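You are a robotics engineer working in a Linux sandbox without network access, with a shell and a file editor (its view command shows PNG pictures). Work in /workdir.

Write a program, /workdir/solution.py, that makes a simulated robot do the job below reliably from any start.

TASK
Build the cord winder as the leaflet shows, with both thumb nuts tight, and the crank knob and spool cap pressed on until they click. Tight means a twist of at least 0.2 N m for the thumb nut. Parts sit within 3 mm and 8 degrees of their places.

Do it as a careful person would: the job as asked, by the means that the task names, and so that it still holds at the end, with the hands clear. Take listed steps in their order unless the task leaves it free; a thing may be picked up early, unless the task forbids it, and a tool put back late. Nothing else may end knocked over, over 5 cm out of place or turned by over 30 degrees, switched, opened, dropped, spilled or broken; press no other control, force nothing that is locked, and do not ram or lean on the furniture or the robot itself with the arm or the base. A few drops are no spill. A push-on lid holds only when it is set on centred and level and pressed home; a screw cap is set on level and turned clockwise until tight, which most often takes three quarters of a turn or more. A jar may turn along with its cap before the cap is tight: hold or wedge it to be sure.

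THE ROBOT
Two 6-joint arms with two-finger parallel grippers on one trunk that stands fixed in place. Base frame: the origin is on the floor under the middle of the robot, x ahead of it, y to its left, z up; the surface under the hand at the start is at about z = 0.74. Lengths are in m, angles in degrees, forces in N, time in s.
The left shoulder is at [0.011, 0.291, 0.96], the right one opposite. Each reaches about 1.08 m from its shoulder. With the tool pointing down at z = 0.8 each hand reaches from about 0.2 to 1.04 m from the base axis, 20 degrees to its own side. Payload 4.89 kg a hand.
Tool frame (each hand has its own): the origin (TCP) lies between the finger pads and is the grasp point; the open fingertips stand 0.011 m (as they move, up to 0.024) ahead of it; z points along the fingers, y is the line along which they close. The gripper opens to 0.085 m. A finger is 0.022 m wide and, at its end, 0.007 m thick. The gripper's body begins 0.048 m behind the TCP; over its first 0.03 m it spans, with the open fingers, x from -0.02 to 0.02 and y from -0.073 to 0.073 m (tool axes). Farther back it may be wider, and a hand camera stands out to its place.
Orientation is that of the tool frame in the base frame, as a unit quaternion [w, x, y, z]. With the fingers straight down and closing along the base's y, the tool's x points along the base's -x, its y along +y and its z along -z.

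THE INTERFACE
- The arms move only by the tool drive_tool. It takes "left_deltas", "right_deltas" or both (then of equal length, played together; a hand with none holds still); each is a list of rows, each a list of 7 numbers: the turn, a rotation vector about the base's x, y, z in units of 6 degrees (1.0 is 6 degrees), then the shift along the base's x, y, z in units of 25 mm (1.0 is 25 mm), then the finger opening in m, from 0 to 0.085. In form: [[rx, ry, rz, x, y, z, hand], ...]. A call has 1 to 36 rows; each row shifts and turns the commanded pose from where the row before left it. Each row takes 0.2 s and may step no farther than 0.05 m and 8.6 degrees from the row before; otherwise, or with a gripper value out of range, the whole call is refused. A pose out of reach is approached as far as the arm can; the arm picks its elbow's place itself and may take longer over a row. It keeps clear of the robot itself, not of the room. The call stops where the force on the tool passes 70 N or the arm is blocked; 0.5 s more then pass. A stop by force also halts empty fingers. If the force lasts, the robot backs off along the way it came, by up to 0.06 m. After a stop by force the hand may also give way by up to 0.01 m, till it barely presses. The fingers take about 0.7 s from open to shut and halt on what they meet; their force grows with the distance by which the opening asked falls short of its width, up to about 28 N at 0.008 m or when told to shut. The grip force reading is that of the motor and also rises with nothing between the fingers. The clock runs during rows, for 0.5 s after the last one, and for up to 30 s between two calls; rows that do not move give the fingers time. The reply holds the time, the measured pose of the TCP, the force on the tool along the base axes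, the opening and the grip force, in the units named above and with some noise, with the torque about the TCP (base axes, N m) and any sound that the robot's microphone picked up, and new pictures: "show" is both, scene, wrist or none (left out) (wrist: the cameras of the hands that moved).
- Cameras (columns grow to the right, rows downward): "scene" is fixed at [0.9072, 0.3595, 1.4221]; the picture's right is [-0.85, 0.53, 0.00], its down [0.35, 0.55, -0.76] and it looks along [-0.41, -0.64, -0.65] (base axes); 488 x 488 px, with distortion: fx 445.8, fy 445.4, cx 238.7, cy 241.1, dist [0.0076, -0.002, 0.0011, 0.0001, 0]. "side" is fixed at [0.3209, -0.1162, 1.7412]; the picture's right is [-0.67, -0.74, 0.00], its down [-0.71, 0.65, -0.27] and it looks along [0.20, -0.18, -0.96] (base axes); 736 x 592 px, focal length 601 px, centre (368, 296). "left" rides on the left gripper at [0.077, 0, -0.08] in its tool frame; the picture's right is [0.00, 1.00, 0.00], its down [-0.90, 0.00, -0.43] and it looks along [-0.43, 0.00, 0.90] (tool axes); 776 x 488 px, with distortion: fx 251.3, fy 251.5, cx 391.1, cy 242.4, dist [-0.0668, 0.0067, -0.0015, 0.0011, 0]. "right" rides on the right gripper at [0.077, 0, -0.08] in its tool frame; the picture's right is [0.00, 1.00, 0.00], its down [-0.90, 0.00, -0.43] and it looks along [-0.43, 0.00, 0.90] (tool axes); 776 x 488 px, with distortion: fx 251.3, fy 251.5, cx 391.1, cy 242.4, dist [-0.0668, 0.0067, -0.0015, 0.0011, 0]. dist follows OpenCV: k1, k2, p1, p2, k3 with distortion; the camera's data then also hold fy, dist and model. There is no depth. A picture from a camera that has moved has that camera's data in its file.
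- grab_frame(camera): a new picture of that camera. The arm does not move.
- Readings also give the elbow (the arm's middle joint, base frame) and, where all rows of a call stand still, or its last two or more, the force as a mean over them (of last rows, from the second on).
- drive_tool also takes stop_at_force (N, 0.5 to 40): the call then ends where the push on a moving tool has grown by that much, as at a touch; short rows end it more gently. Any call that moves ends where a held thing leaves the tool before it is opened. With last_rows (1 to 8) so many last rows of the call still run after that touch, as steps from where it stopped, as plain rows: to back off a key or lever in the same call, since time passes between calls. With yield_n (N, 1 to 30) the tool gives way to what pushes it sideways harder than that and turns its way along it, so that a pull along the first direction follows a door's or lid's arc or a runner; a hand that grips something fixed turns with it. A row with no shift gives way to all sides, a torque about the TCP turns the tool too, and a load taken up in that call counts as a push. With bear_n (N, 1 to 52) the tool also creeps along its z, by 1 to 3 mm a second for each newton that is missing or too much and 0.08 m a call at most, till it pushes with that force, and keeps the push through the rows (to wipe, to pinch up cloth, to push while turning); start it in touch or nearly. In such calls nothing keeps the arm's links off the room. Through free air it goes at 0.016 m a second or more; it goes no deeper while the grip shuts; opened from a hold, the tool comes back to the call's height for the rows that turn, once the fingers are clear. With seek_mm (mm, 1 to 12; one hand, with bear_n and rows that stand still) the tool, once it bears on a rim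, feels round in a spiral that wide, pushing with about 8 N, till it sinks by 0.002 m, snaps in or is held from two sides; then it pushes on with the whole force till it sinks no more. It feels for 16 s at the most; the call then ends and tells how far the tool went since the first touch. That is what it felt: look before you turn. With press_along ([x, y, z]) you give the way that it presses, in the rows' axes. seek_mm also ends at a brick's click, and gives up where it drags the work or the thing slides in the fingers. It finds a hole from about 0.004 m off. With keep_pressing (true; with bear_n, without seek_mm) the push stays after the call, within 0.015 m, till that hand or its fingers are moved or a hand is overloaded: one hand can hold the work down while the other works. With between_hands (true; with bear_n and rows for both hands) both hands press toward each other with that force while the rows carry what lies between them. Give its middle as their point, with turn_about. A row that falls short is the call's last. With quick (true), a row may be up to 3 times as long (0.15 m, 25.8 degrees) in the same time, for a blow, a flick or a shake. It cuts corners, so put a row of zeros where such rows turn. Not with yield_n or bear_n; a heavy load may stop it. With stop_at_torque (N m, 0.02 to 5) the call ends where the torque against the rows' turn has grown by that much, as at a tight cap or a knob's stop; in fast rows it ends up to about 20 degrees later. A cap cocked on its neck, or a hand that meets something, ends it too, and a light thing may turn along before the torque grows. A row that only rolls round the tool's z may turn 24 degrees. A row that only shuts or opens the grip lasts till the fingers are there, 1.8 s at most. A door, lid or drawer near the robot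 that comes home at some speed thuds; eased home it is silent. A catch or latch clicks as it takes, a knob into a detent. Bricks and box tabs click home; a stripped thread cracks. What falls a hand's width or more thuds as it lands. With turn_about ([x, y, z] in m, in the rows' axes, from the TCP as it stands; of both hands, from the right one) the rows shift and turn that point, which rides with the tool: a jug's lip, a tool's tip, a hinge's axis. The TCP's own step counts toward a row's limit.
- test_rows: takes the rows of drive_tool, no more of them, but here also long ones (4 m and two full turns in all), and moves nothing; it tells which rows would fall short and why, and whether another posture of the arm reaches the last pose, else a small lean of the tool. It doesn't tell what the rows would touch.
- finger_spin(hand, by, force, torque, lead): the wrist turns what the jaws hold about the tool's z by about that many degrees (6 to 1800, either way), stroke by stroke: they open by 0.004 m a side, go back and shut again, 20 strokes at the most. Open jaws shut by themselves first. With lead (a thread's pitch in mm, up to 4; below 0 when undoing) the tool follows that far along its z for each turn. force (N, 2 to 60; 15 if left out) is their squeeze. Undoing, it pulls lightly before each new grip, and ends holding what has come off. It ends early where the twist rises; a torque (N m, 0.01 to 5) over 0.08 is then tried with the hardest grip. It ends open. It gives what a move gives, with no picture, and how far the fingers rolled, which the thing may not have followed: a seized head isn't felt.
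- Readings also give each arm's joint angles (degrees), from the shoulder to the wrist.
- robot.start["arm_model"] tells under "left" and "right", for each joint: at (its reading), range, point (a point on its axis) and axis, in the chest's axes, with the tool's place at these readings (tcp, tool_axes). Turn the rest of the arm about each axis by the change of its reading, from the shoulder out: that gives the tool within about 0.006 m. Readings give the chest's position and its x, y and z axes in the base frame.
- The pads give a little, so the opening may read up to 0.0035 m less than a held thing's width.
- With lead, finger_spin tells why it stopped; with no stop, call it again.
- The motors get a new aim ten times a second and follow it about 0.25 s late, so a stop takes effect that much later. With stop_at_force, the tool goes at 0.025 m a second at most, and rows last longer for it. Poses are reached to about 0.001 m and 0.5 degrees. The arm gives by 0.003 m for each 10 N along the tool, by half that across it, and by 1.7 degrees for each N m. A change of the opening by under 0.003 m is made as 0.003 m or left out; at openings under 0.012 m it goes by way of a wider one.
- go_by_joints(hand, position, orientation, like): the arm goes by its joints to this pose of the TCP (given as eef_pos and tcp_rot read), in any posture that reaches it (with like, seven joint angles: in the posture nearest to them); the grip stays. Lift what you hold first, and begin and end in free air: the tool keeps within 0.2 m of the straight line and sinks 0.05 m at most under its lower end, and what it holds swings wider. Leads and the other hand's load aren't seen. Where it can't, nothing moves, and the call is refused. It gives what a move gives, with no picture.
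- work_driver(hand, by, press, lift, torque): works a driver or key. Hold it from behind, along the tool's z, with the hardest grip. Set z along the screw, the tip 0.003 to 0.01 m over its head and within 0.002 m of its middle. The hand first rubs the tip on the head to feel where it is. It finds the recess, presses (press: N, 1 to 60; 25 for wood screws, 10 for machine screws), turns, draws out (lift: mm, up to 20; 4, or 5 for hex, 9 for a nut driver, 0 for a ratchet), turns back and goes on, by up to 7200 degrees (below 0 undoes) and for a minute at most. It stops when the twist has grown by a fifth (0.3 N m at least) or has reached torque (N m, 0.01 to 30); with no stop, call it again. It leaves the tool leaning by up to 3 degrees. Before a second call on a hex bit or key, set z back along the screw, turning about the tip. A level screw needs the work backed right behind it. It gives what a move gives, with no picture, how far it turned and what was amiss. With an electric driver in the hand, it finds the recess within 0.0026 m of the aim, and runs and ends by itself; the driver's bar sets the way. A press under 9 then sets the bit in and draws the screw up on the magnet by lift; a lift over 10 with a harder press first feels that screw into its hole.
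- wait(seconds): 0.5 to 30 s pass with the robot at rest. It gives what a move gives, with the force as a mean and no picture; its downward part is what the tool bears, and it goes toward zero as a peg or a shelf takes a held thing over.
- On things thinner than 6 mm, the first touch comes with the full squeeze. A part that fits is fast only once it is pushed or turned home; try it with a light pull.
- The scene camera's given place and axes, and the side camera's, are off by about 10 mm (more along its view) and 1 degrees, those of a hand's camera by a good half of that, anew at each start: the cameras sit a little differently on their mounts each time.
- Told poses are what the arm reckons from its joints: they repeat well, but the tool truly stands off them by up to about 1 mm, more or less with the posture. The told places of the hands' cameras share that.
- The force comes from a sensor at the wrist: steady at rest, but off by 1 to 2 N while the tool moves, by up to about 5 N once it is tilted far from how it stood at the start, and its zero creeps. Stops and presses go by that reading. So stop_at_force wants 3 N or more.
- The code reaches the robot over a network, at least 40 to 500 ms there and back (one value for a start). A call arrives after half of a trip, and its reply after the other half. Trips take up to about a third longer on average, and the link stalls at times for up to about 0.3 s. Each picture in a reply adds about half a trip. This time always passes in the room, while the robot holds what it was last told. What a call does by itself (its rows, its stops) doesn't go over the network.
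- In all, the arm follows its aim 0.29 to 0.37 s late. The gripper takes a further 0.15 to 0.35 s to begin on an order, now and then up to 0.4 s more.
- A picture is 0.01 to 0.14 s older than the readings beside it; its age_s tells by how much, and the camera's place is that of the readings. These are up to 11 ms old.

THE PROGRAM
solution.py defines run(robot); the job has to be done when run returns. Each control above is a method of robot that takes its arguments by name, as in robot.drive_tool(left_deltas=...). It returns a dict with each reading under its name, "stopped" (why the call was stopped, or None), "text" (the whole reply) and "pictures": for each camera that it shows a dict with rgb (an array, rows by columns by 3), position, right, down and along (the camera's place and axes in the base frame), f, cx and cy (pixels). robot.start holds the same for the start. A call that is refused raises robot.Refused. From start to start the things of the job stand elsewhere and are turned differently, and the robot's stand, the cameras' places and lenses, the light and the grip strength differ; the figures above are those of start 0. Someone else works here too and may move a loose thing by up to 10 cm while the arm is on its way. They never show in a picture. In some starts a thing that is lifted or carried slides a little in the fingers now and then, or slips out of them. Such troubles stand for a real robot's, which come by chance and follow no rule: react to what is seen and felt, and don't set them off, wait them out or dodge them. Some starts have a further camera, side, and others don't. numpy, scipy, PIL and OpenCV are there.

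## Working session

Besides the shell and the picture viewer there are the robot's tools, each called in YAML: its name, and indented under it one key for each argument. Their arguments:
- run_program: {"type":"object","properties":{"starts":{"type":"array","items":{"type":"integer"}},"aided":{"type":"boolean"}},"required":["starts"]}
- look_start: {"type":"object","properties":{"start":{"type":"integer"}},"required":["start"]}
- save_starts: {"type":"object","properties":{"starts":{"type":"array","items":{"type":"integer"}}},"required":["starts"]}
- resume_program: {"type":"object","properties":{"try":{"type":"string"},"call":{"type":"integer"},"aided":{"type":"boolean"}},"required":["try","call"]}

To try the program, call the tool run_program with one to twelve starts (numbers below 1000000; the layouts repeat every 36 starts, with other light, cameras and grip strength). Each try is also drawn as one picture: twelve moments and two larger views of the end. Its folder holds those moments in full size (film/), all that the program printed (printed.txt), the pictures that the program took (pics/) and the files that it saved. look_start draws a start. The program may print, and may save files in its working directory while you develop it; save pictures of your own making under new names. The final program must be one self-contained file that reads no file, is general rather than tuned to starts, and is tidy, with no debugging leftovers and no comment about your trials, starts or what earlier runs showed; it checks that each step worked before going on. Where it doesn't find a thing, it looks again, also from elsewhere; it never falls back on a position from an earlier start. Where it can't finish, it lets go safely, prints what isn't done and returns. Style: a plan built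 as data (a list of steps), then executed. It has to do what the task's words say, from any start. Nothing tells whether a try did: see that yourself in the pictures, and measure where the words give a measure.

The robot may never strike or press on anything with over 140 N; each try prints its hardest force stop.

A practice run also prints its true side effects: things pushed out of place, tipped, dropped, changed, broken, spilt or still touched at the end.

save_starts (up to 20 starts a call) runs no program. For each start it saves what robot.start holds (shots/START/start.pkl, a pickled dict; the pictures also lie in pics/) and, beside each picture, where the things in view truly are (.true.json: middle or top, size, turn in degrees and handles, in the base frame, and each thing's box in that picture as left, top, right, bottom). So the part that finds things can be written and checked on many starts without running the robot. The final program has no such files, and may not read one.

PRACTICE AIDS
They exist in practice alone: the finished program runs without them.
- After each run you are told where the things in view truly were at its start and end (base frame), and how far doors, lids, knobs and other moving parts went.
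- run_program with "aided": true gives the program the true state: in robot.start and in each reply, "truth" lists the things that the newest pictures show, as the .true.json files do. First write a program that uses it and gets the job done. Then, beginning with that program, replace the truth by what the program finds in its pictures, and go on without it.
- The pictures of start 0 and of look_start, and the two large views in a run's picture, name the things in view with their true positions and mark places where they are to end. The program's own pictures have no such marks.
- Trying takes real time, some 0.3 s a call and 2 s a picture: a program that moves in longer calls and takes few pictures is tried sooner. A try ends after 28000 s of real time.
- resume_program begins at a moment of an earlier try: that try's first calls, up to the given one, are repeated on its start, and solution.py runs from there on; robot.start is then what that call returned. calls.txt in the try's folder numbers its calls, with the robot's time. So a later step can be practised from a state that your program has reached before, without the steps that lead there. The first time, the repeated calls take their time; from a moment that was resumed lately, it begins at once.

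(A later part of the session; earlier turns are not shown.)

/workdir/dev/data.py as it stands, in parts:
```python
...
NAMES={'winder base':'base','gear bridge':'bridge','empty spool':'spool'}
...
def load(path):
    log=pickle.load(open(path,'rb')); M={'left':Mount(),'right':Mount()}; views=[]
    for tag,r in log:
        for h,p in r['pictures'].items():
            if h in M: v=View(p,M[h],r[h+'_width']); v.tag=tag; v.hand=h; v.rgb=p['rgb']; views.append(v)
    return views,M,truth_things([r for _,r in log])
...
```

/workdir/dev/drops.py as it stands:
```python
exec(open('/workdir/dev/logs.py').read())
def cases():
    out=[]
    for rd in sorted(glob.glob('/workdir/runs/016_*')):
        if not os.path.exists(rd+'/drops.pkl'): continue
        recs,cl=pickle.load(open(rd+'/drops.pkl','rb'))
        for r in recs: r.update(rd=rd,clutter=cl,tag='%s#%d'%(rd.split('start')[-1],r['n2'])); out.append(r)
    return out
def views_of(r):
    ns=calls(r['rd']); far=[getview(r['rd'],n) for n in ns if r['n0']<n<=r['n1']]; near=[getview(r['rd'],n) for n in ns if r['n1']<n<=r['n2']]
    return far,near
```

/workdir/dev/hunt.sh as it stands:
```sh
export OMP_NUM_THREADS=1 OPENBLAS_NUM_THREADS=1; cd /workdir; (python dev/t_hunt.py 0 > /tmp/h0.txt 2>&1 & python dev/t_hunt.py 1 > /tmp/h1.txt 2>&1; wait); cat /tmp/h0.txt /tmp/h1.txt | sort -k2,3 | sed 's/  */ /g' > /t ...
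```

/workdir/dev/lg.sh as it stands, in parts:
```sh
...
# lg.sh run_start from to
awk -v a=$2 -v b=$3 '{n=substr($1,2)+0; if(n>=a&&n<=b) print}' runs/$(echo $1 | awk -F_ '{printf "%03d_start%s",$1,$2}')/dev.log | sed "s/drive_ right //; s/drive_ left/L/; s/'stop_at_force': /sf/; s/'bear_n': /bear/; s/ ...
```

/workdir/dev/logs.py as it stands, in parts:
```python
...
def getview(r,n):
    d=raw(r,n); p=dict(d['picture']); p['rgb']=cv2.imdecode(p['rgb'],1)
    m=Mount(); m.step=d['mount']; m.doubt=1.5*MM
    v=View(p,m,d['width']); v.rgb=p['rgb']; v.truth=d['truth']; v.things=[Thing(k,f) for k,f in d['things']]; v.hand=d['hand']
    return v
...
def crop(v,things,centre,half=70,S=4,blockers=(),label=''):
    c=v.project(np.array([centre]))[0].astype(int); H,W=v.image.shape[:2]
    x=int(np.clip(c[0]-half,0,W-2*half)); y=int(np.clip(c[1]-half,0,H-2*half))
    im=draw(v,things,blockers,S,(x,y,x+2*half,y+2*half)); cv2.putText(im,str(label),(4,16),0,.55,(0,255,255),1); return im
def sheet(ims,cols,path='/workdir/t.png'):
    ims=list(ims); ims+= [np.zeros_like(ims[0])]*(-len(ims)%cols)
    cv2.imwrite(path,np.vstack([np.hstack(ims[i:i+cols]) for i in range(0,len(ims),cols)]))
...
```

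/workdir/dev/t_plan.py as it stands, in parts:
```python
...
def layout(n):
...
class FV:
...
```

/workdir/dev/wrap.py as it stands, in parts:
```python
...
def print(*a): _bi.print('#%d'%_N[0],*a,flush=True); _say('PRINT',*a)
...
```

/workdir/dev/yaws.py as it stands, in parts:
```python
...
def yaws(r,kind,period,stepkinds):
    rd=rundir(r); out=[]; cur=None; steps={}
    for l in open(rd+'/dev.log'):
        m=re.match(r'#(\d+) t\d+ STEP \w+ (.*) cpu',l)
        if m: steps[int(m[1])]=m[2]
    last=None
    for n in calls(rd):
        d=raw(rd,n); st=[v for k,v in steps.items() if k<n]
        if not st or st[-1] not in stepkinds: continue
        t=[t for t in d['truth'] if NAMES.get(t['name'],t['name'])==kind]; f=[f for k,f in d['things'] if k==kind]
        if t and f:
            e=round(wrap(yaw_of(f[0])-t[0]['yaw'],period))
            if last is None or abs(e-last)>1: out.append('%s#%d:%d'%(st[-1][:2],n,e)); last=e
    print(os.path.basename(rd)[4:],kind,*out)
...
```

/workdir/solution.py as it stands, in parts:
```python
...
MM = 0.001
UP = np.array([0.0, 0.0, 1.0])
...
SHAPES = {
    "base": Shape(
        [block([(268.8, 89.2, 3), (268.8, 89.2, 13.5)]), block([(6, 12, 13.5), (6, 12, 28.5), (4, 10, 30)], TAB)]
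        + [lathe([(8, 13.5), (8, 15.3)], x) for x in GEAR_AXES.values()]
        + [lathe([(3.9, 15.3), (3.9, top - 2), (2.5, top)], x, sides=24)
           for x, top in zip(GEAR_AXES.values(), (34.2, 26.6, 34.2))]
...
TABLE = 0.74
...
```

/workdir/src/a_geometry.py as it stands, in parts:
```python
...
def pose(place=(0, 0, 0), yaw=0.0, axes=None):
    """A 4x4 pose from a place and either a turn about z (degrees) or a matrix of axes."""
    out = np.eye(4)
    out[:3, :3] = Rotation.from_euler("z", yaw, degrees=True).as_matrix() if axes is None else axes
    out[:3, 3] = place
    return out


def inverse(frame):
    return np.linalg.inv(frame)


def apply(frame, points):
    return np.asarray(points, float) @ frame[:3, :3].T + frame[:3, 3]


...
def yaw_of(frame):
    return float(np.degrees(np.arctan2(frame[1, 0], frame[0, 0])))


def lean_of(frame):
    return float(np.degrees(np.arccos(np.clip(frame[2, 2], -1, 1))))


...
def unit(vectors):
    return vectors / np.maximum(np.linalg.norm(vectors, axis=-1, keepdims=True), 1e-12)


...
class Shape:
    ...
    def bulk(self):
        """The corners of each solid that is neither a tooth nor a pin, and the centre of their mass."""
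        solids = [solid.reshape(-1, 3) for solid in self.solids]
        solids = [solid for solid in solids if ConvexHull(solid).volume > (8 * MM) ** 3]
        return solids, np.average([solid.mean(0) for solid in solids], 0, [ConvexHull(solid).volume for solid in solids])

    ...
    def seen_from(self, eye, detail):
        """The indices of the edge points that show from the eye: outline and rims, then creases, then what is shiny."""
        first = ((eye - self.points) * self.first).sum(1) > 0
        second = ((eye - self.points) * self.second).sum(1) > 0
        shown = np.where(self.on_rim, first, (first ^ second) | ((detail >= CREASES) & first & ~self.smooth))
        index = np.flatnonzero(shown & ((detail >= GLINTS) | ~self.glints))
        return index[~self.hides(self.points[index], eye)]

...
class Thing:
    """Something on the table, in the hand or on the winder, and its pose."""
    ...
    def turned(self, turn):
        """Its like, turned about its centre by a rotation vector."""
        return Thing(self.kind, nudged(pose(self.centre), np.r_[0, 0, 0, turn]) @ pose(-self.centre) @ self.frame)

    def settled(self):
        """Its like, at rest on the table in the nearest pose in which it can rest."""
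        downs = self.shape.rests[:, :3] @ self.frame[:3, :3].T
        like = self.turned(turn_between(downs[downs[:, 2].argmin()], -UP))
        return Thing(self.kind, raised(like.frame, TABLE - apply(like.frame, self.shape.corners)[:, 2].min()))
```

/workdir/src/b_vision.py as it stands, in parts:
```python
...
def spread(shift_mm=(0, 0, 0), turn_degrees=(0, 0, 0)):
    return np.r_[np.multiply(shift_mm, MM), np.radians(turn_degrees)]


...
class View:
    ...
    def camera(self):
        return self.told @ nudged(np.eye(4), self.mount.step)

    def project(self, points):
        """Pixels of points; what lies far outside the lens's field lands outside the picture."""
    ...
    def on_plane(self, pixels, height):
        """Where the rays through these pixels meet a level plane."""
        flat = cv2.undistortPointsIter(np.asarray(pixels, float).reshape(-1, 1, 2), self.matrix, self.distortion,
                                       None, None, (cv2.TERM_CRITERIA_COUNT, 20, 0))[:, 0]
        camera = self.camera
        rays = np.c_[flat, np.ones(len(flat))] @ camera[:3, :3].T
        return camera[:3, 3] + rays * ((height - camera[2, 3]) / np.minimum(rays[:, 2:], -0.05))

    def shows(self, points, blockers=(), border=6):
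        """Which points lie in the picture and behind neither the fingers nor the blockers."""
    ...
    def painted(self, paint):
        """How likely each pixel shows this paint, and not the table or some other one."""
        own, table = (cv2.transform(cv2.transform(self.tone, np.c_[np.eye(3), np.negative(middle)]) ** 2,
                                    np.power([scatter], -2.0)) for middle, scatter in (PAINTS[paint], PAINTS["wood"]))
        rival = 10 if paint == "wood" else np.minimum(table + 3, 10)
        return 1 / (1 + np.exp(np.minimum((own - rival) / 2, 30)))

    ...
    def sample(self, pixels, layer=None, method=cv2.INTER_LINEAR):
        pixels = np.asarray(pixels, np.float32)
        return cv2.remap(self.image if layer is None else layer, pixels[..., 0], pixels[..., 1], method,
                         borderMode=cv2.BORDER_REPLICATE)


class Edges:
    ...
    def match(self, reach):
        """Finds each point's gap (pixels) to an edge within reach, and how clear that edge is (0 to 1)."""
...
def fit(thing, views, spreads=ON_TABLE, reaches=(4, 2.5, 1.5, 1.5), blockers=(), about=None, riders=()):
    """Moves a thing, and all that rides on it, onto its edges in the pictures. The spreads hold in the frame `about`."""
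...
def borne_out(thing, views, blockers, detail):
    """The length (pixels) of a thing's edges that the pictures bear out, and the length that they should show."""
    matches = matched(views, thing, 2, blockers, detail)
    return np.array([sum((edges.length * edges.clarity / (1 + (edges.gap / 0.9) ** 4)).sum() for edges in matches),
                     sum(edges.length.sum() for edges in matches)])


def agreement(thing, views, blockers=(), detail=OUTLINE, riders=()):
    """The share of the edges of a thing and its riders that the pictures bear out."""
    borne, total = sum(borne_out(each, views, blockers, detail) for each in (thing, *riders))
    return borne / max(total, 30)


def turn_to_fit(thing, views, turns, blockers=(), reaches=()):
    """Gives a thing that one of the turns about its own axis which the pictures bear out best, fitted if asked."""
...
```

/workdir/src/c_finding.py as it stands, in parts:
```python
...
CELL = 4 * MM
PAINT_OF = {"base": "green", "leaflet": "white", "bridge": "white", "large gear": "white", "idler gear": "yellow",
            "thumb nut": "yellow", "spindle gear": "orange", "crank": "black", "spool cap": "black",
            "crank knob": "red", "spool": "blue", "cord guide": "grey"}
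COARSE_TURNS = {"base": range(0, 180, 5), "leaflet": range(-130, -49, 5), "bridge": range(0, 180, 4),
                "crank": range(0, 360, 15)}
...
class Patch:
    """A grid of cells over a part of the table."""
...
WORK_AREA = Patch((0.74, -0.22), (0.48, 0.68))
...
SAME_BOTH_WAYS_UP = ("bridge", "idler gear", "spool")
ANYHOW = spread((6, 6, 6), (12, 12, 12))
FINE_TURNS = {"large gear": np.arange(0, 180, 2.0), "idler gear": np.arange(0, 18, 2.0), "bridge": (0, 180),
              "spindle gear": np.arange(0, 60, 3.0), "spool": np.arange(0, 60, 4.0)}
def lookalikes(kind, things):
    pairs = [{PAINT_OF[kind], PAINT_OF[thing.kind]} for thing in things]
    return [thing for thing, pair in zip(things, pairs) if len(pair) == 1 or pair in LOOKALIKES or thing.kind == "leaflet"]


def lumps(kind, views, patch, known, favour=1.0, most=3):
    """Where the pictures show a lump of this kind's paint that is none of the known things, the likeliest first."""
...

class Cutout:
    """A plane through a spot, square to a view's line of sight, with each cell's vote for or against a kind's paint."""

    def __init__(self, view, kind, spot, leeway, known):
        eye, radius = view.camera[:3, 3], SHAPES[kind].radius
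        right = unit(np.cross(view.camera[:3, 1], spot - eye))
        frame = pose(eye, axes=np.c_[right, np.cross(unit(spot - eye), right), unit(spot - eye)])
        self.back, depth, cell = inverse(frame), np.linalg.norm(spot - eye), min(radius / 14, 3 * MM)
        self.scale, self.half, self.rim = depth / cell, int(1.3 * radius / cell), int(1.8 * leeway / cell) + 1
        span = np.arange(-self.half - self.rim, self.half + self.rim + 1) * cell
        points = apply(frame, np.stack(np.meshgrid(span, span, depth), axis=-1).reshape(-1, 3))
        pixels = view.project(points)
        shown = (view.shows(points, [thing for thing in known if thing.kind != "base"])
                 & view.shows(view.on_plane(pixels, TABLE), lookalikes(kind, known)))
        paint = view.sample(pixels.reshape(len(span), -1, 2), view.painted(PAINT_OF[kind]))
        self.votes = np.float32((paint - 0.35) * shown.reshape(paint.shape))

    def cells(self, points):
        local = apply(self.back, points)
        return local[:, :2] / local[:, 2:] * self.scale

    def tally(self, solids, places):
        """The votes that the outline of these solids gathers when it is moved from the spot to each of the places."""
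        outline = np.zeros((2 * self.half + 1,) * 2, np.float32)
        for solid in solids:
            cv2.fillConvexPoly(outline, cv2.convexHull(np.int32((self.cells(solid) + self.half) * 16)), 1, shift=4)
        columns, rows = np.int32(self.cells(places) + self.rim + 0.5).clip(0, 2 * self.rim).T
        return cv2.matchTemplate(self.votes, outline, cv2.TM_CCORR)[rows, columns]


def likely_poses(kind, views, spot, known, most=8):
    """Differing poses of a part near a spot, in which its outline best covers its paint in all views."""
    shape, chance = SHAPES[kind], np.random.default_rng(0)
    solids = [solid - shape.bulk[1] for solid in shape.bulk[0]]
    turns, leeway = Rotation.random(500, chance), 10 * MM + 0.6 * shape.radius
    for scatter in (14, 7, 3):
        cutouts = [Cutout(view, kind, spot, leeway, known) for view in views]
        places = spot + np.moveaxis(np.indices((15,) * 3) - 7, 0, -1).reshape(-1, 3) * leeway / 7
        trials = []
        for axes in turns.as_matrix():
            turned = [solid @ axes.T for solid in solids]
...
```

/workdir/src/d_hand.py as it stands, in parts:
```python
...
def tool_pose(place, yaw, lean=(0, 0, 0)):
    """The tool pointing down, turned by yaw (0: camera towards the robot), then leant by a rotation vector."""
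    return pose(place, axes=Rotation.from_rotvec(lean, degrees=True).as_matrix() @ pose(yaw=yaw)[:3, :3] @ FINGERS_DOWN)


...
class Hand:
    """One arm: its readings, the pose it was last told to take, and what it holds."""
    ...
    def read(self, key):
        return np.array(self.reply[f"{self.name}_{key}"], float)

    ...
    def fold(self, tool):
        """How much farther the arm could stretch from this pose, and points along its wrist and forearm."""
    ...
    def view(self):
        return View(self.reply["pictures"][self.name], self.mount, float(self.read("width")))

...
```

```bash
cd /workdir && export OMP_NUM_THREADS=1 OPENBLAS_NUM_THREADS=1; cat > /tmp/a.py <<'E'
exec(open('/workdir/dev/drops.py').read())
ims=[]
for r in cases():
    if r['tag'] not in ('6#33','6#117','9#138'): continue
    far,near=views_of(r); k=r['kind']; known=[t for i,t in enumerate(near[0].things) if i!=r['index']]; tc=np.array(r['truth']['centre'])
    spot=lumps(k,near,Patch(r['spot'],.05),known,1.,1)[0][0]
    fr=likely_poses(k,near,spot,known); b=Thing(k,fr[0]); print([('%.0f'%lean_of(f),((Thing(k,f).middle-tc)*1000).round().tolist()) for f in fr[:4]])
    ims+=[cv2.resize(crop(v,[b],tc,70,3,known,label=r['tag']),(260,260),interpolation=cv2.INTER_AREA) for v in near]
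    ims+=[cv2.resize(np.uint8(np.dstack([(Cutout(v,k,spot,.02,known).votes+.35)*255]*3)),(260,260),interpolation=0)[::-1,::-1] for v in near]
sheet(ims,6)
E
python /tmp/a.py
```

```text
[('120', [-19.0, 12.0, -3.0]), ('72', [-28.0, 2.0, 9.0]), ('63', [-10.0, -12.0, 11.0]), ('122', [-3.0, 6.0, -3.0])]
[('11', [-1.0, -5.0, -7.0]), ('176', [-3.0, -6.0, -25.0]), ('13', [-3.0, -7.0, -9.0]), ('94', [-4.0, 2.0, -18.0])]
[('15', [-2.0, -3.0, -2.0]), ('167', [2.0, -4.0, -20.0]), ('92', [-4.0, -10.0, -9.0]), ('21', [3.0, -1.0, -4.0])]
```

View /workdir/t.png

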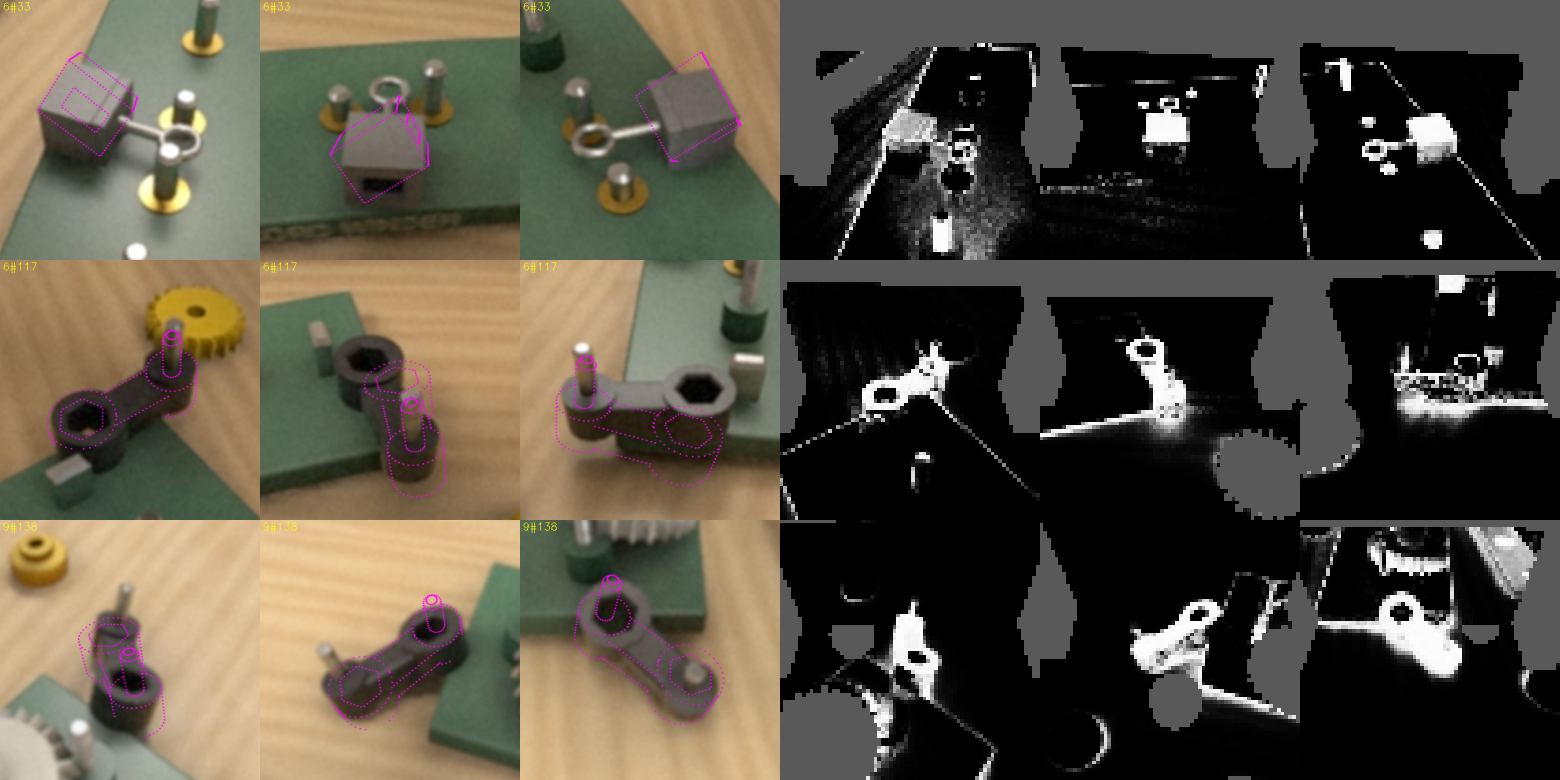

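```bash
cd /workdir && python - <<'E'
def rep(a,b):
    global s
    assert s.count(a)==1,a
    s=s.replace(a,b)
p='src/c_finding.py'; s=open(p).read()
a=s.index('class Cutout')
s=s[:a]+'''class Cutout:
    """A plane through a spot, square to a view's line of sight. Its cells hold votes for a paint and for edges."""

    def __init__(self, view, kind, spot, leeway, known):
        self.eye, radius = view.camera[:3, 3], SHAPES[kind].radius
        sight, depth, cell = unit(spot - self.eye), np.linalg.norm(spot - self.eye), min(radius / 16, 3 * MM)
        right = unit(np.cross(view.camera[:3, 1], sight))
        frame = pose(self.eye, axes=np.c_[right, np.cross(sight, right), sight])
        self.back, self.scale, self.cell = inverse(frame), depth / cell, cell
        self.half, self.rim = int(1.4 * radius / cell), int(1.8 * leeway / cell) + 1
        span = np.arange(-self.half - self.rim, self.half + self.rim + 1) * cell
        points = apply(frame, np.stack(np.meshgrid(span, span, depth), axis=-1).reshape(-1, 3))
        pixels = view.project(points)
        shown = (view.shows(points, [thing for thing in known if thing.kind != "base"])
                 & view.shows(view.on_plane(pixels, TABLE), lookalikes(kind, known))).reshape(len(span), -1, 1)
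        split = np.ceil(self.scale ** -1 * view.matrix[0, 0])
        pixels = cv2.resize(pixels.reshape(len(span), -1, 2), None, fx=split, fy=split)
        down, across = np.gradient(view.sample(pixels), axis=(0, 1))
        edges = ((across + 1j * down) ** 2).sum(2) / ((across ** 2 + down ** 2).sum(2) + 6 ** 2)
        votes = np.dstack([view.sample(pixels, view.painted(PAINT_OF[kind])) - 0.35, -edges.real, -edges.imag])
        votes = cv2.resize(np.float32(votes * [1, 1.5 * split, 1.5 * split]), shown.shape[:2], interpolation=cv2.INTER_AREA)
        self.votes = cv2.GaussianBlur(votes * shown, (0, 0), 0.7)

    def cells(self, points):
        local = apply(self.back, points)
        return local[:, :2] / local[:, 2:] * self.scale

    def tally(self, thing, places):
        """The votes that a thing at the spot gathers when it is moved to each of the places."""
        shape, (area, edges) = thing.shape, (np.zeros((2 * self.half + 1,) * 2, kind) for kind in (np.uint8, complex))
        for solid in shape.bulk[0]:
            corners = np.int32((self.cells(apply(thing.frame, solid)) + self.half) * 16)
            cv2.fillConvexPoly(area, cv2.convexHull(corners), 1, shift=4)
        index = shape.seen_from(apply(inverse(thing.frame), self.eye), GLINTS)
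        starts, ends = (self.cells(apply(thing.frame, shape.points[index] + shape.tangents[index] * along))
                        for along in (0, shape.stretch[index, None]))
        strokes = (ends - starts) @ (1, 1j)
        columns, rows = np.int32(starts + self.half + 0.5).clip(0, 2 * self.half).T
        np.add.at(edges, (rows, columns), strokes ** 2 / (np.abs(strokes) + 1e-9))
        votes = cv2.matchTemplate(self.votes, np.float32(np.dstack([area, edges.real, edges.imag])), cv2.TM_CCORR)
        columns, rows = np.int32(self.cells(places) + self.rim + 0.5).clip(0, 2 * self.rim).T
        return votes[rows, columns]


def likely_poses(kind, views, spot, known, most=10):
    """Parts of this kind near a spot, each turned differently, that gather the most votes in all views."""
    chance, centre = np.random.default_rng(0), SHAPES[kind].bulk[1]
    trials = [Thing(kind, pose(axes=axes)) for axes in Rotation.random(300, chance).as_matrix()]
    trials += [trial.settled() for trial in trials]
    leeway = 14 * MM + 0.5 * SHAPES[kind].radius
    for scatter in np.radians((12, 6, 3)):
        cutouts = [Cutout(view, kind, spot, leeway, known) for view in views]
        places = spot + np.moveaxis(np.indices((17,) * 3) - 8, 0, -1).reshape(-1, 3) * leeway / 8
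        merits, best = {}, []
        for trial in trials:
            trial.frame = pose(spot, axes=trial.frame[:3, :3]) @ pose(-centre)
            votes = sum(cutout.tally(trial, places) for cutout in cutouts)
            votes[places[:, 2] - spot[2] + apply(trial.frame, trial.shape.corners)[:, 2].min() < TABLE - 3 * MM] = -np.inf
            trial.frame, merits[trial] = pose(places[votes.argmax()] - spot) @ trial.frame, votes.max()
        for trial in sorted(trials, key=merits.get, reverse=True):
            axes = [2] + [0] * (kind in COARSE_TURNS)
            if len(best) < most and all(np.abs(trial.frame - other.frame)[:3, axes].max() > 0.3 for other in best):
                best.append(trial)
        spot, leeway = best[0].centre, 0.6 * leeway
        trials = best + [trial.turned(turn) for trial in best for turn in chance.normal(0, scatter, (20, 3))]
    return best


def find_anyhow(kind, views, spot, known):
    """The part of this kind near a spot that the pictures bear out best, however it lies."""
    def merit(thing):
        at_rest = gap(thing, thing.settled()) < 2 * MM
        return borne_out(thing, views, known, GLINTS) @ (1 + 0.1 * at_rest, -0.2)

    def best_of(trials):
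        trials += [trial.settled() for trial in trials]
        for trial in trials:
            fit(trial, views, spread((6, 6, 0.3), (1, 1, 12)), (6, 4), known)
            fit(trial, views, ANYHOW, (4, 2.5, 1.5, 1.5), known)
        return max(trials, key=merit)

    best = best_of(likely_poses(kind, views, spot, known))
    best = best_of([best.turned(axis * turn) for axis in best.frame.T[:3, :3] for turn in np.radians((90, 180, 270))] + [best])
    if kind in SAME_BOTH_WAYS_UP and lean_of(best.frame) > 90:
        best.frame = best.frame @ pose(2 * best.shape.middle, axes=np.diag([1.0, -1, -1]))
    if kind in FINE_TURNS:
        turn_to_fit(best, views, FINE_TURNS[kind], known)
    fit(best, views, ANYHOW, (2, 1.5, 1.5), known)
    return best
'''
open(p,'w').write(s)
E
sed -i 's/grep -E "BAD|rank \[^0\]/grep -E "BAD|far: rank [^0]/' dev/hunt.sh; sh dev/hunt.sh; awk '{print $2,$3,$(NF-1),$NF}' /tmp/h.txt | sed 's/tilt//' | tr '\n' ';'
```

```text
6#89 bridge tilt 90 far: rank 0 d 16 0.22 0.20 0.12 0.07 | near d 57 | err [-2.3 -0.8 -0.1] dtilt -7 agr 0.35 0+40s BAD
28#75 spool cap tilt 180 far: rank 3 d 2 0.20 0.14 0.11 0.09 | near d 6 | err [0.8 0.1 0.1] dtilt -1 agr 0.81 0+11s 
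49 /tmp/h.txt
bridge  0+40s BAD;bridge  0.57 0+40s;cord guide 0.62 0+11s;cord guide 0.71 0+10s;crank knob 0.79 0+11s;idler gear 0.64 0+16s;large gear 0.53 0+23s;spindle gear 0.54 0+16s;spool  0.69 0+13s;spool cap 0.90 0+11s;bridge  0.87 0+39s;bridge  0.75 0+40s;bridge  0.72 0+38s;cord guide 0.59 0+11s;cord guide 0.53 0+10s;cord guide 0.67 0+10s;cord guide 0.60 0+10s;crank  0.77 0+12s;crank  0.63 0+12s;crank  0.58 0+12s;idler gear 0.59 0+16s;idler gear 0.65 0+16s;idler gear 0.62 0+16s;large gear 0.57 0+24s;large gear 0.61 0+23s;large gear 0.54 0+23s;large gear 0.52 0+23s;spindle gear 0.58 0+17s;spindle gear 0.54 0+16s;spindle gear 0.60 0+15s;spindle gear 0.60 0+15s;spool  0.68 0+13s;spool  0.65 0+13s;spool cap 0.81 0+11s;spool cap 0.77 0+11s;spool cap 0.68 0+12s;thumb nut 0.63 0+12s;thumb nut 0.47 0+12s;thumb nut 0.63 0+12s;thumb nut 0.57 0+12s;crank  0.62 0+12s;crank  0.59 0+12s;crank knob 0.77 0+12s;crank knob 0.74 0+11s;crank knob 0.73 0+11s;idler gear 0.58 0+16s;spool  0.64 0+13s;spool  0.64 0+13s;thumb nut 0.53 0+12s;
```

```bash
cd /workdir
export OMP_NUM_THREADS=1 OPENBLAS_NUM_THREADS=1; cat > dev/t_slide.py <<'E'
exec(open('/workdir/dev/logs.py').read())
import re
rows=[]
def run_(rd):
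    log=open(rd+'/dev.log').read().splitlines(); cur=None
    for l in log:
        m=re.match(r'#(\d+) t(\d+)\s+(held|hold)\s*(.*)',l)
        if not m or not os.path.exists(rd+'/v%s.pkl'%m[1]): continue
        n=int(m[1]); v=getview(rd,n)
        if m[3]=='held': cur=m[4].split(' w')[0]; ref=None
        ts=[t for t in v.truth if NAMES.get(t['name'],t['name'])==cur]
        if not ts: continue
        t=min(ts,key=lambda t:np.linalg.norm(np.array(t['centre'])-v.tool[:3,3])); loc=apply(inverse(v.tool),t['centre'])*1000
        if m[3]=='held':
            p=min((x for x in v.things if x.kind==cur),key=lambda x:np.linalg.norm(x.middle-v.tool[:3,3])); idx=v.things.index(p)
            fit(p,[v],spread((3,3,0),(0,0,5)),blockers=v.things); hold=inverse(v.tool)@p.frame; ref=loc; like=agreement(p,[v],v.things,CREASES); continue
        if ref is None: continue
        p=v.things[idx]; p.frame=v.tool@hold; a0=agreement(p,[v],v.things,CREASES)
        al=[agreement(Thing(cur,v.tool@pose((0,0,d*MM))@hold),[v],[x for x in v.things if x is not p],CREASES) for d in DS]
        k=int(np.argmax(np.where(np.abs(DS)>1.9,al,0)))
        q=Thing(cur,p.frame); fit(p,[v],spread((2,2,0),(0,0,2)),(2,1.5),v.things,pose(p.middle,axes=v.tool[:3,:3])); a1=agreement(p,[v],v.things,CREASES)
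        rows.append((os.path.basename(rd)[9:],n,cur,loc-ref,like,a0,a1,np.linalg.norm(p.middle-q.middle)*1000,DS[k],al[k]))
DS=np.arange(-10,10.1,.5)
for r in sorted(glob.glob('runs/015*')): run_(r)
ok=[r for r in rows if np.abs(r[3]).max()<2]; print(len(rows),len(ok))
f=lambda r:print('%s#%d %-12s true %s like %.2f same %.2f fit %.2f moved %.1f | alt %.1f %.2f'%r)
for r in rows:
    if np.abs(r[3]).max()>=2: f(r)
print('--- unslid, worst')
for r in sorted(ok,key=lambda r:r[6]/r[4])[:6]+sorted(ok,key=lambda r:r[6]/max(r[9],.01))[:6]+sorted(ok,key=lambda r:-r[7])[:4]: f(r)
E
python dev/t_slide.py
```

```text
215 203
22#53 idler gear   true [-2.7  0.7 -5.7] like 0.58 same 0.16 fit 0.18 moved 0.2 | alt -6.5 0.71
22#54 idler gear   true [-1.6  0.9 -7.1] like 0.58 same 0.15 fit 0.17 moved 0.5 | alt -6.5 0.50
26#282 cord guide   true [ 0.2  0.  -2.3] like 0.53 same 0.01 fit 0.29 moved 1.3 | alt -2.5 0.47
26#283 cord guide   true [ 0.3 -0.1 -2.1] like 0.53 same 0.01 fit 0.36 moved 1.7 | alt -2.0 0.53
6#66 idler gear   true [ 0.4  0.9 -6.2] like 0.50 same 0.21 fit 0.22 moved 0.1 | alt -6.0 0.69
6#67 idler gear   true [-0.1  1.3 -5.9] like 0.50 same 0.18 fit 0.21 moved 0.1 | alt -6.0 0.69
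6#79 idler gear   true [-0.2  0.1 -6.2] like 0.50 same 0.14 fit 0.16 moved 0.4 | alt -6.0 0.55
6#268 crank knob   true [-3.5  0.5  3.6] like 0.08 same 0.19 fit 0.23 moved 0.5 | alt 2.0 0.20
9#72 bridge       true [1.5 0.5 3.9] like 0.86 same 0.17 fit 0.38 moved 0.5 | alt 6.0 0.55
9#73 bridge       true [1.3 0.6 4.7] like 0.86 same 0.13 fit 0.36 moved 0.5 | alt 5.5 0.55
9#86 thumb nut    true [-0.2 -2.  -0.5] like 0.53 same 0.51 fit 0.54 moved 0.4 | alt -2.0 0.25
9#87 thumb nut    true [-0.3 -2.2 -0.4] like 0.53 same 0.52 fit 0.54 moved 0.3 | alt -2.0 0.27
--- unslid, worst
26#252 cord guide   true [-0.8  1.3  0.4] like 0.55 same 0.36 fit 0.36 moved 0.1 | alt -10.0 0.20
32#343 cord guide   true [0.9 0.3 0.3] like 0.64 same 0.44 fit 0.43 moved 0.2 | alt 4.0 0.16
32#344 cord guide   true [ 0.8  0.3 -0.5] like 0.64 same 0.36 fit 0.50 moved 0.4 | alt 7.0 0.18
16#110 bridge       true [ 0.4 -0.2 -0.1] like 0.77 same 0.58 fit 0.60 moved 0.1 | alt 2.0 0.52
16#109 bridge       true [ 0.1 -0.1 -0.7] like 0.77 same 0.58 fit 0.60 moved 0.1 | alt 2.0 0.52
16#64 bridge       true [ 0.7  0.4 -0.2] like 0.78 same 0.61 fit 0.63 moved 0.2 | alt 2.0 0.57
32#315 cord guide   true [-1.   0.1 -0.3] like 0.18 same 0.18 fit 0.18 moved 0.1 | alt -3.0 0.40
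28#140 thumb nut    true [-0.9 -0.4  0.1] like 0.37 same 0.32 fit 0.33 moved 0.0 | alt 2.0 0.42
28#139 thumb nut    true [-0.3 -0.  -0.3] like 0.37 same 0.33 fit 0.33 moved 0.1 | alt 2.0 0.41
21#40 spindle gear true [0.  1.1 0.2] like 0.24 same 0.22 fit 0.23 moved 0.2 | alt -8.0 0.23
14#40 spindle gear true [1.2 0.  0.6] like 0.43 same 0.45 fit 0.45 moved 0.1 | alt -2.5 0.44
16#64 bridge       true [ 0.7  0.4 -0.2] like 0.78 same 0.61 fit 0.63 moved 0.2 | alt 2.0 0.57
16#222 crank        true [ 0.7 -0.1 -1.2] like 0.12 same 0.20 fit 0.62 moved 1.3 | alt -2.0 0.33
16#221 crank        true [-0.2 -0.5 -1. ] like 0.12 same 0.20 fit 0.62 moved 1.2 | alt -2.5 0.36
21#148 thumb nut    true [0.8 1.1 0.5] like 0.55 same 0.43 fit 0.65 moved 0.8 | alt -2.0 0.32
21#149 thumb nut    true [0.2 0.8 0.3] like 0.55 same 0.46 fit 0.65 moved 0.7 | alt -2.0 0.31
```

```bash
cd /workdir && for s in 21 25 26 32 9 28; do echo "== $s"; awk '/STEP press_on crank knob/{f=1} /STEP put_on spool/{f=0} f' runs/015_start$s/dev.log | grep -E "force|bear|wiggle|lowered|PRINT|confirmed" | sed "s/drive_ right //; s/'stop_at_force': /sf/; s/'bear_n': /bear/; s/stopped in row.*force//; s/np.float64//g; s/ t[0-9]* / /; s/  */ /g; s/w18\.[0-9]//" | cut -c1-90 | sed -n 2,12p; done
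```

```text
== 21
#228 {sf4} [ 826.8 -480.8 772.4] F [0.3 0. 0.4]  
#233 {sf6} [ 829. -480. 769.9] F [-0.1 0.2 0.3] w43.2 
#238 {sf4} [ 787.4 -136.6 831.6] F [0.1 0.2 0. ]  
#239 {bear4} [ 787.4 -136.5 826.7] F [ 0. 0.5 -0.1]  
#239 lowered [-0.2 0.3 3.7 0.2 0.4 0.2]
#240 {sf28} [ 788.1 -136.1 822.2] F [-0.4 0.3 13. ]  
#245 {sf36} [ 788.1 -136.2 843.6] F [-2.4 -0.3 20.7] w0.0 heard: snap
#247 confirmed crank knob 0.79 yaw 80.4
== 25
#242 {sf4} [ 858.7 -162.4 836.2] F [-0.7 0.6 0.8]  
#243 {bear4} [ 858.9 -162.3 834.1] F [-0.5 0.3 0.6]  
#243 lowered [ 0.2 0.8 10.5 0. -0. 0.3]
#244 {sf28} [ 859. -162.1 822.6] F [-1.4 1.9 11.1]  
#249 {sf36} [ 859.8 -162.9 842.2] F [-2.2 -1.3 18.4] w0.0 heard: snap
#251 confirmed crank knob 0.92 yaw 130.2
== 26
#198 {sf4} [ 479.9 -202. 832.4] F [-1.1 -0.3 -0.3]  
#199 {bear4} [ 480. -202.1 828.6] F [-0.6 0.4 0.6]  
#199 lowered [ 0.5 -0.2 5. -0.2 -0.3 -0. ]
#200 {sf28} [ 480. -202. 821.8] F [-2.9 1.1 16. ]  heard: snap
#203 confirmed crank knob 0.47 yaw 99.2
== 32
#234 {sf4} [ 830.9 -266.3 832.6] F [-0.6 0.3 -0.8]  
#235 {bear4} [ 830.8 -266.1 827. ] F [-0.5 -0.7 -0.1]  
#235 lowered [ 0.1 0.3 3.8 0.2 -0.1 -0. ]
#236 {sf28} [ 831.2 -265.9 821.4] F [-0.4 -0.6 12.2]  heard: snap
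#239 confirmed crank knob 0.66 yaw 79.0
== 9
#203 {sf4} [ 640.7 -274.5 835.8] F [1.1 0.3 0.7]  
#204 {bear4} [ 640.6 -274.3 833.7] F [ 0.7 -0.2 0.6]  
#204 lowered [ 0.5 0.5 10.4 0.1 -0. 0.1]
#205 {sf28} [ 641. -274.1 821.4] F [-2.4 -0.4 15.4]  heard: snap
#208 PRINT crank knob: the crank knob does not sit in its place
#211 {sf6} [ 640.4 -273.3 823.3] F [-0.1 -0.9 0.6] w42.5 
#216 {sf4} [ 642. -276.7 835.8] F [ 0.7 -0.3 0.6] w19.1 
#217 {bear4} [ 642.2 -276.6 835.5] F [ 0.1 -0.1 4. ] w19.1 
#217 lowered [ 0.2 -0.3 11.8 -0.2 0.1 0.2]
#218 {sf28} [ 641.8 -273.5 819.3] F [-2.5 9.3 13.2]  
#223 {sf36} [ 642.4 -275.2 832.2] F [ 0.1 -0.2 0.4] w0.0 
== 28
```

```bash
cd /workdir && export OMP_NUM_THREADS=1 OPENBLAS_NUM_THREADS=1; python - <<'E'
exec(open('/workdir/dev/t_plan.py').read().split("class FV")[0])
class Rb: start=pickle.load(open('/workdir/shots/2/start.pkl','rb'))
R,L=Hand(Rb,'right'),Hand(Rb,'left')
out=[]
for n in range(36):
    th,cl=layout(n); b=[t for t in th if t.kind=='base']
    if not b: print(n,'no base'); continue
    b=b[0]; pts=[(-111,0,37+47),(77,0,37+47),(115,0,13.6+47),(32,0,38.7+85),(-17,0,27+95),(-83,0,52+50)]
    sl=[R.fold(tool_pose(apply(b.frame,np.array(p)*MM)+.025*UP,0))[0]*1000 for p in pts]
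    out.append((min(sl),n,(b.frame[:2,3]*1000).round().tolist(),round(yaw_of(b.frame)),np.round(sl).tolist()))
for o in sorted(out)[:5]: print(o)
th,cl=layout(2); im=np.dstack([cl*90]*3).astype(np.uint8); im=cv2.resize(im,None,fx=2,fy=2,interpolation=0)
for t in th: im[WORK_AREA.cells(apply(t.frame,t.shape.skin),2)]=(0,200,0) if t.kind=='base' else (200,200,255)
c=((R.pivot[:2]-WORK_AREA.corner)/CELL*2).astype(int); cv2.circle(im,(int(c[1]),int(c[0])),int(.9/CELL*2),(0,0,255),1)
cv2.imwrite('t.png',im[::-1,::-1])
E
```

```text
(np.float64(-45.14955102651263), 2, [888.0, -79.0], -101, [-45.0, 60.0, 82.0, 30.0, 4.0, -31.0])
(np.float64(65.01821273503717), 25, [857.0, -245.0], -92, [65.0, 115.0, 124.0, 98.0, 87.0, 72.0])
(np.float64(72.5418490116182), 3, [850.0, -299.0], -101, [73.0, 139.0, 151.0, 118.0, 102.0, 81.0])
(np.float64(86.97708967395256), 24, [831.0, -219.0], 90, [139.0, 97.0, 87.0, 102.0, 115.0, 131.0])
(np.float64(94.82907877374625), 4, [795.0, -272.0], 64, [227.0, 117.0, 95.0, 137.0, 167.0, 208.0])
```

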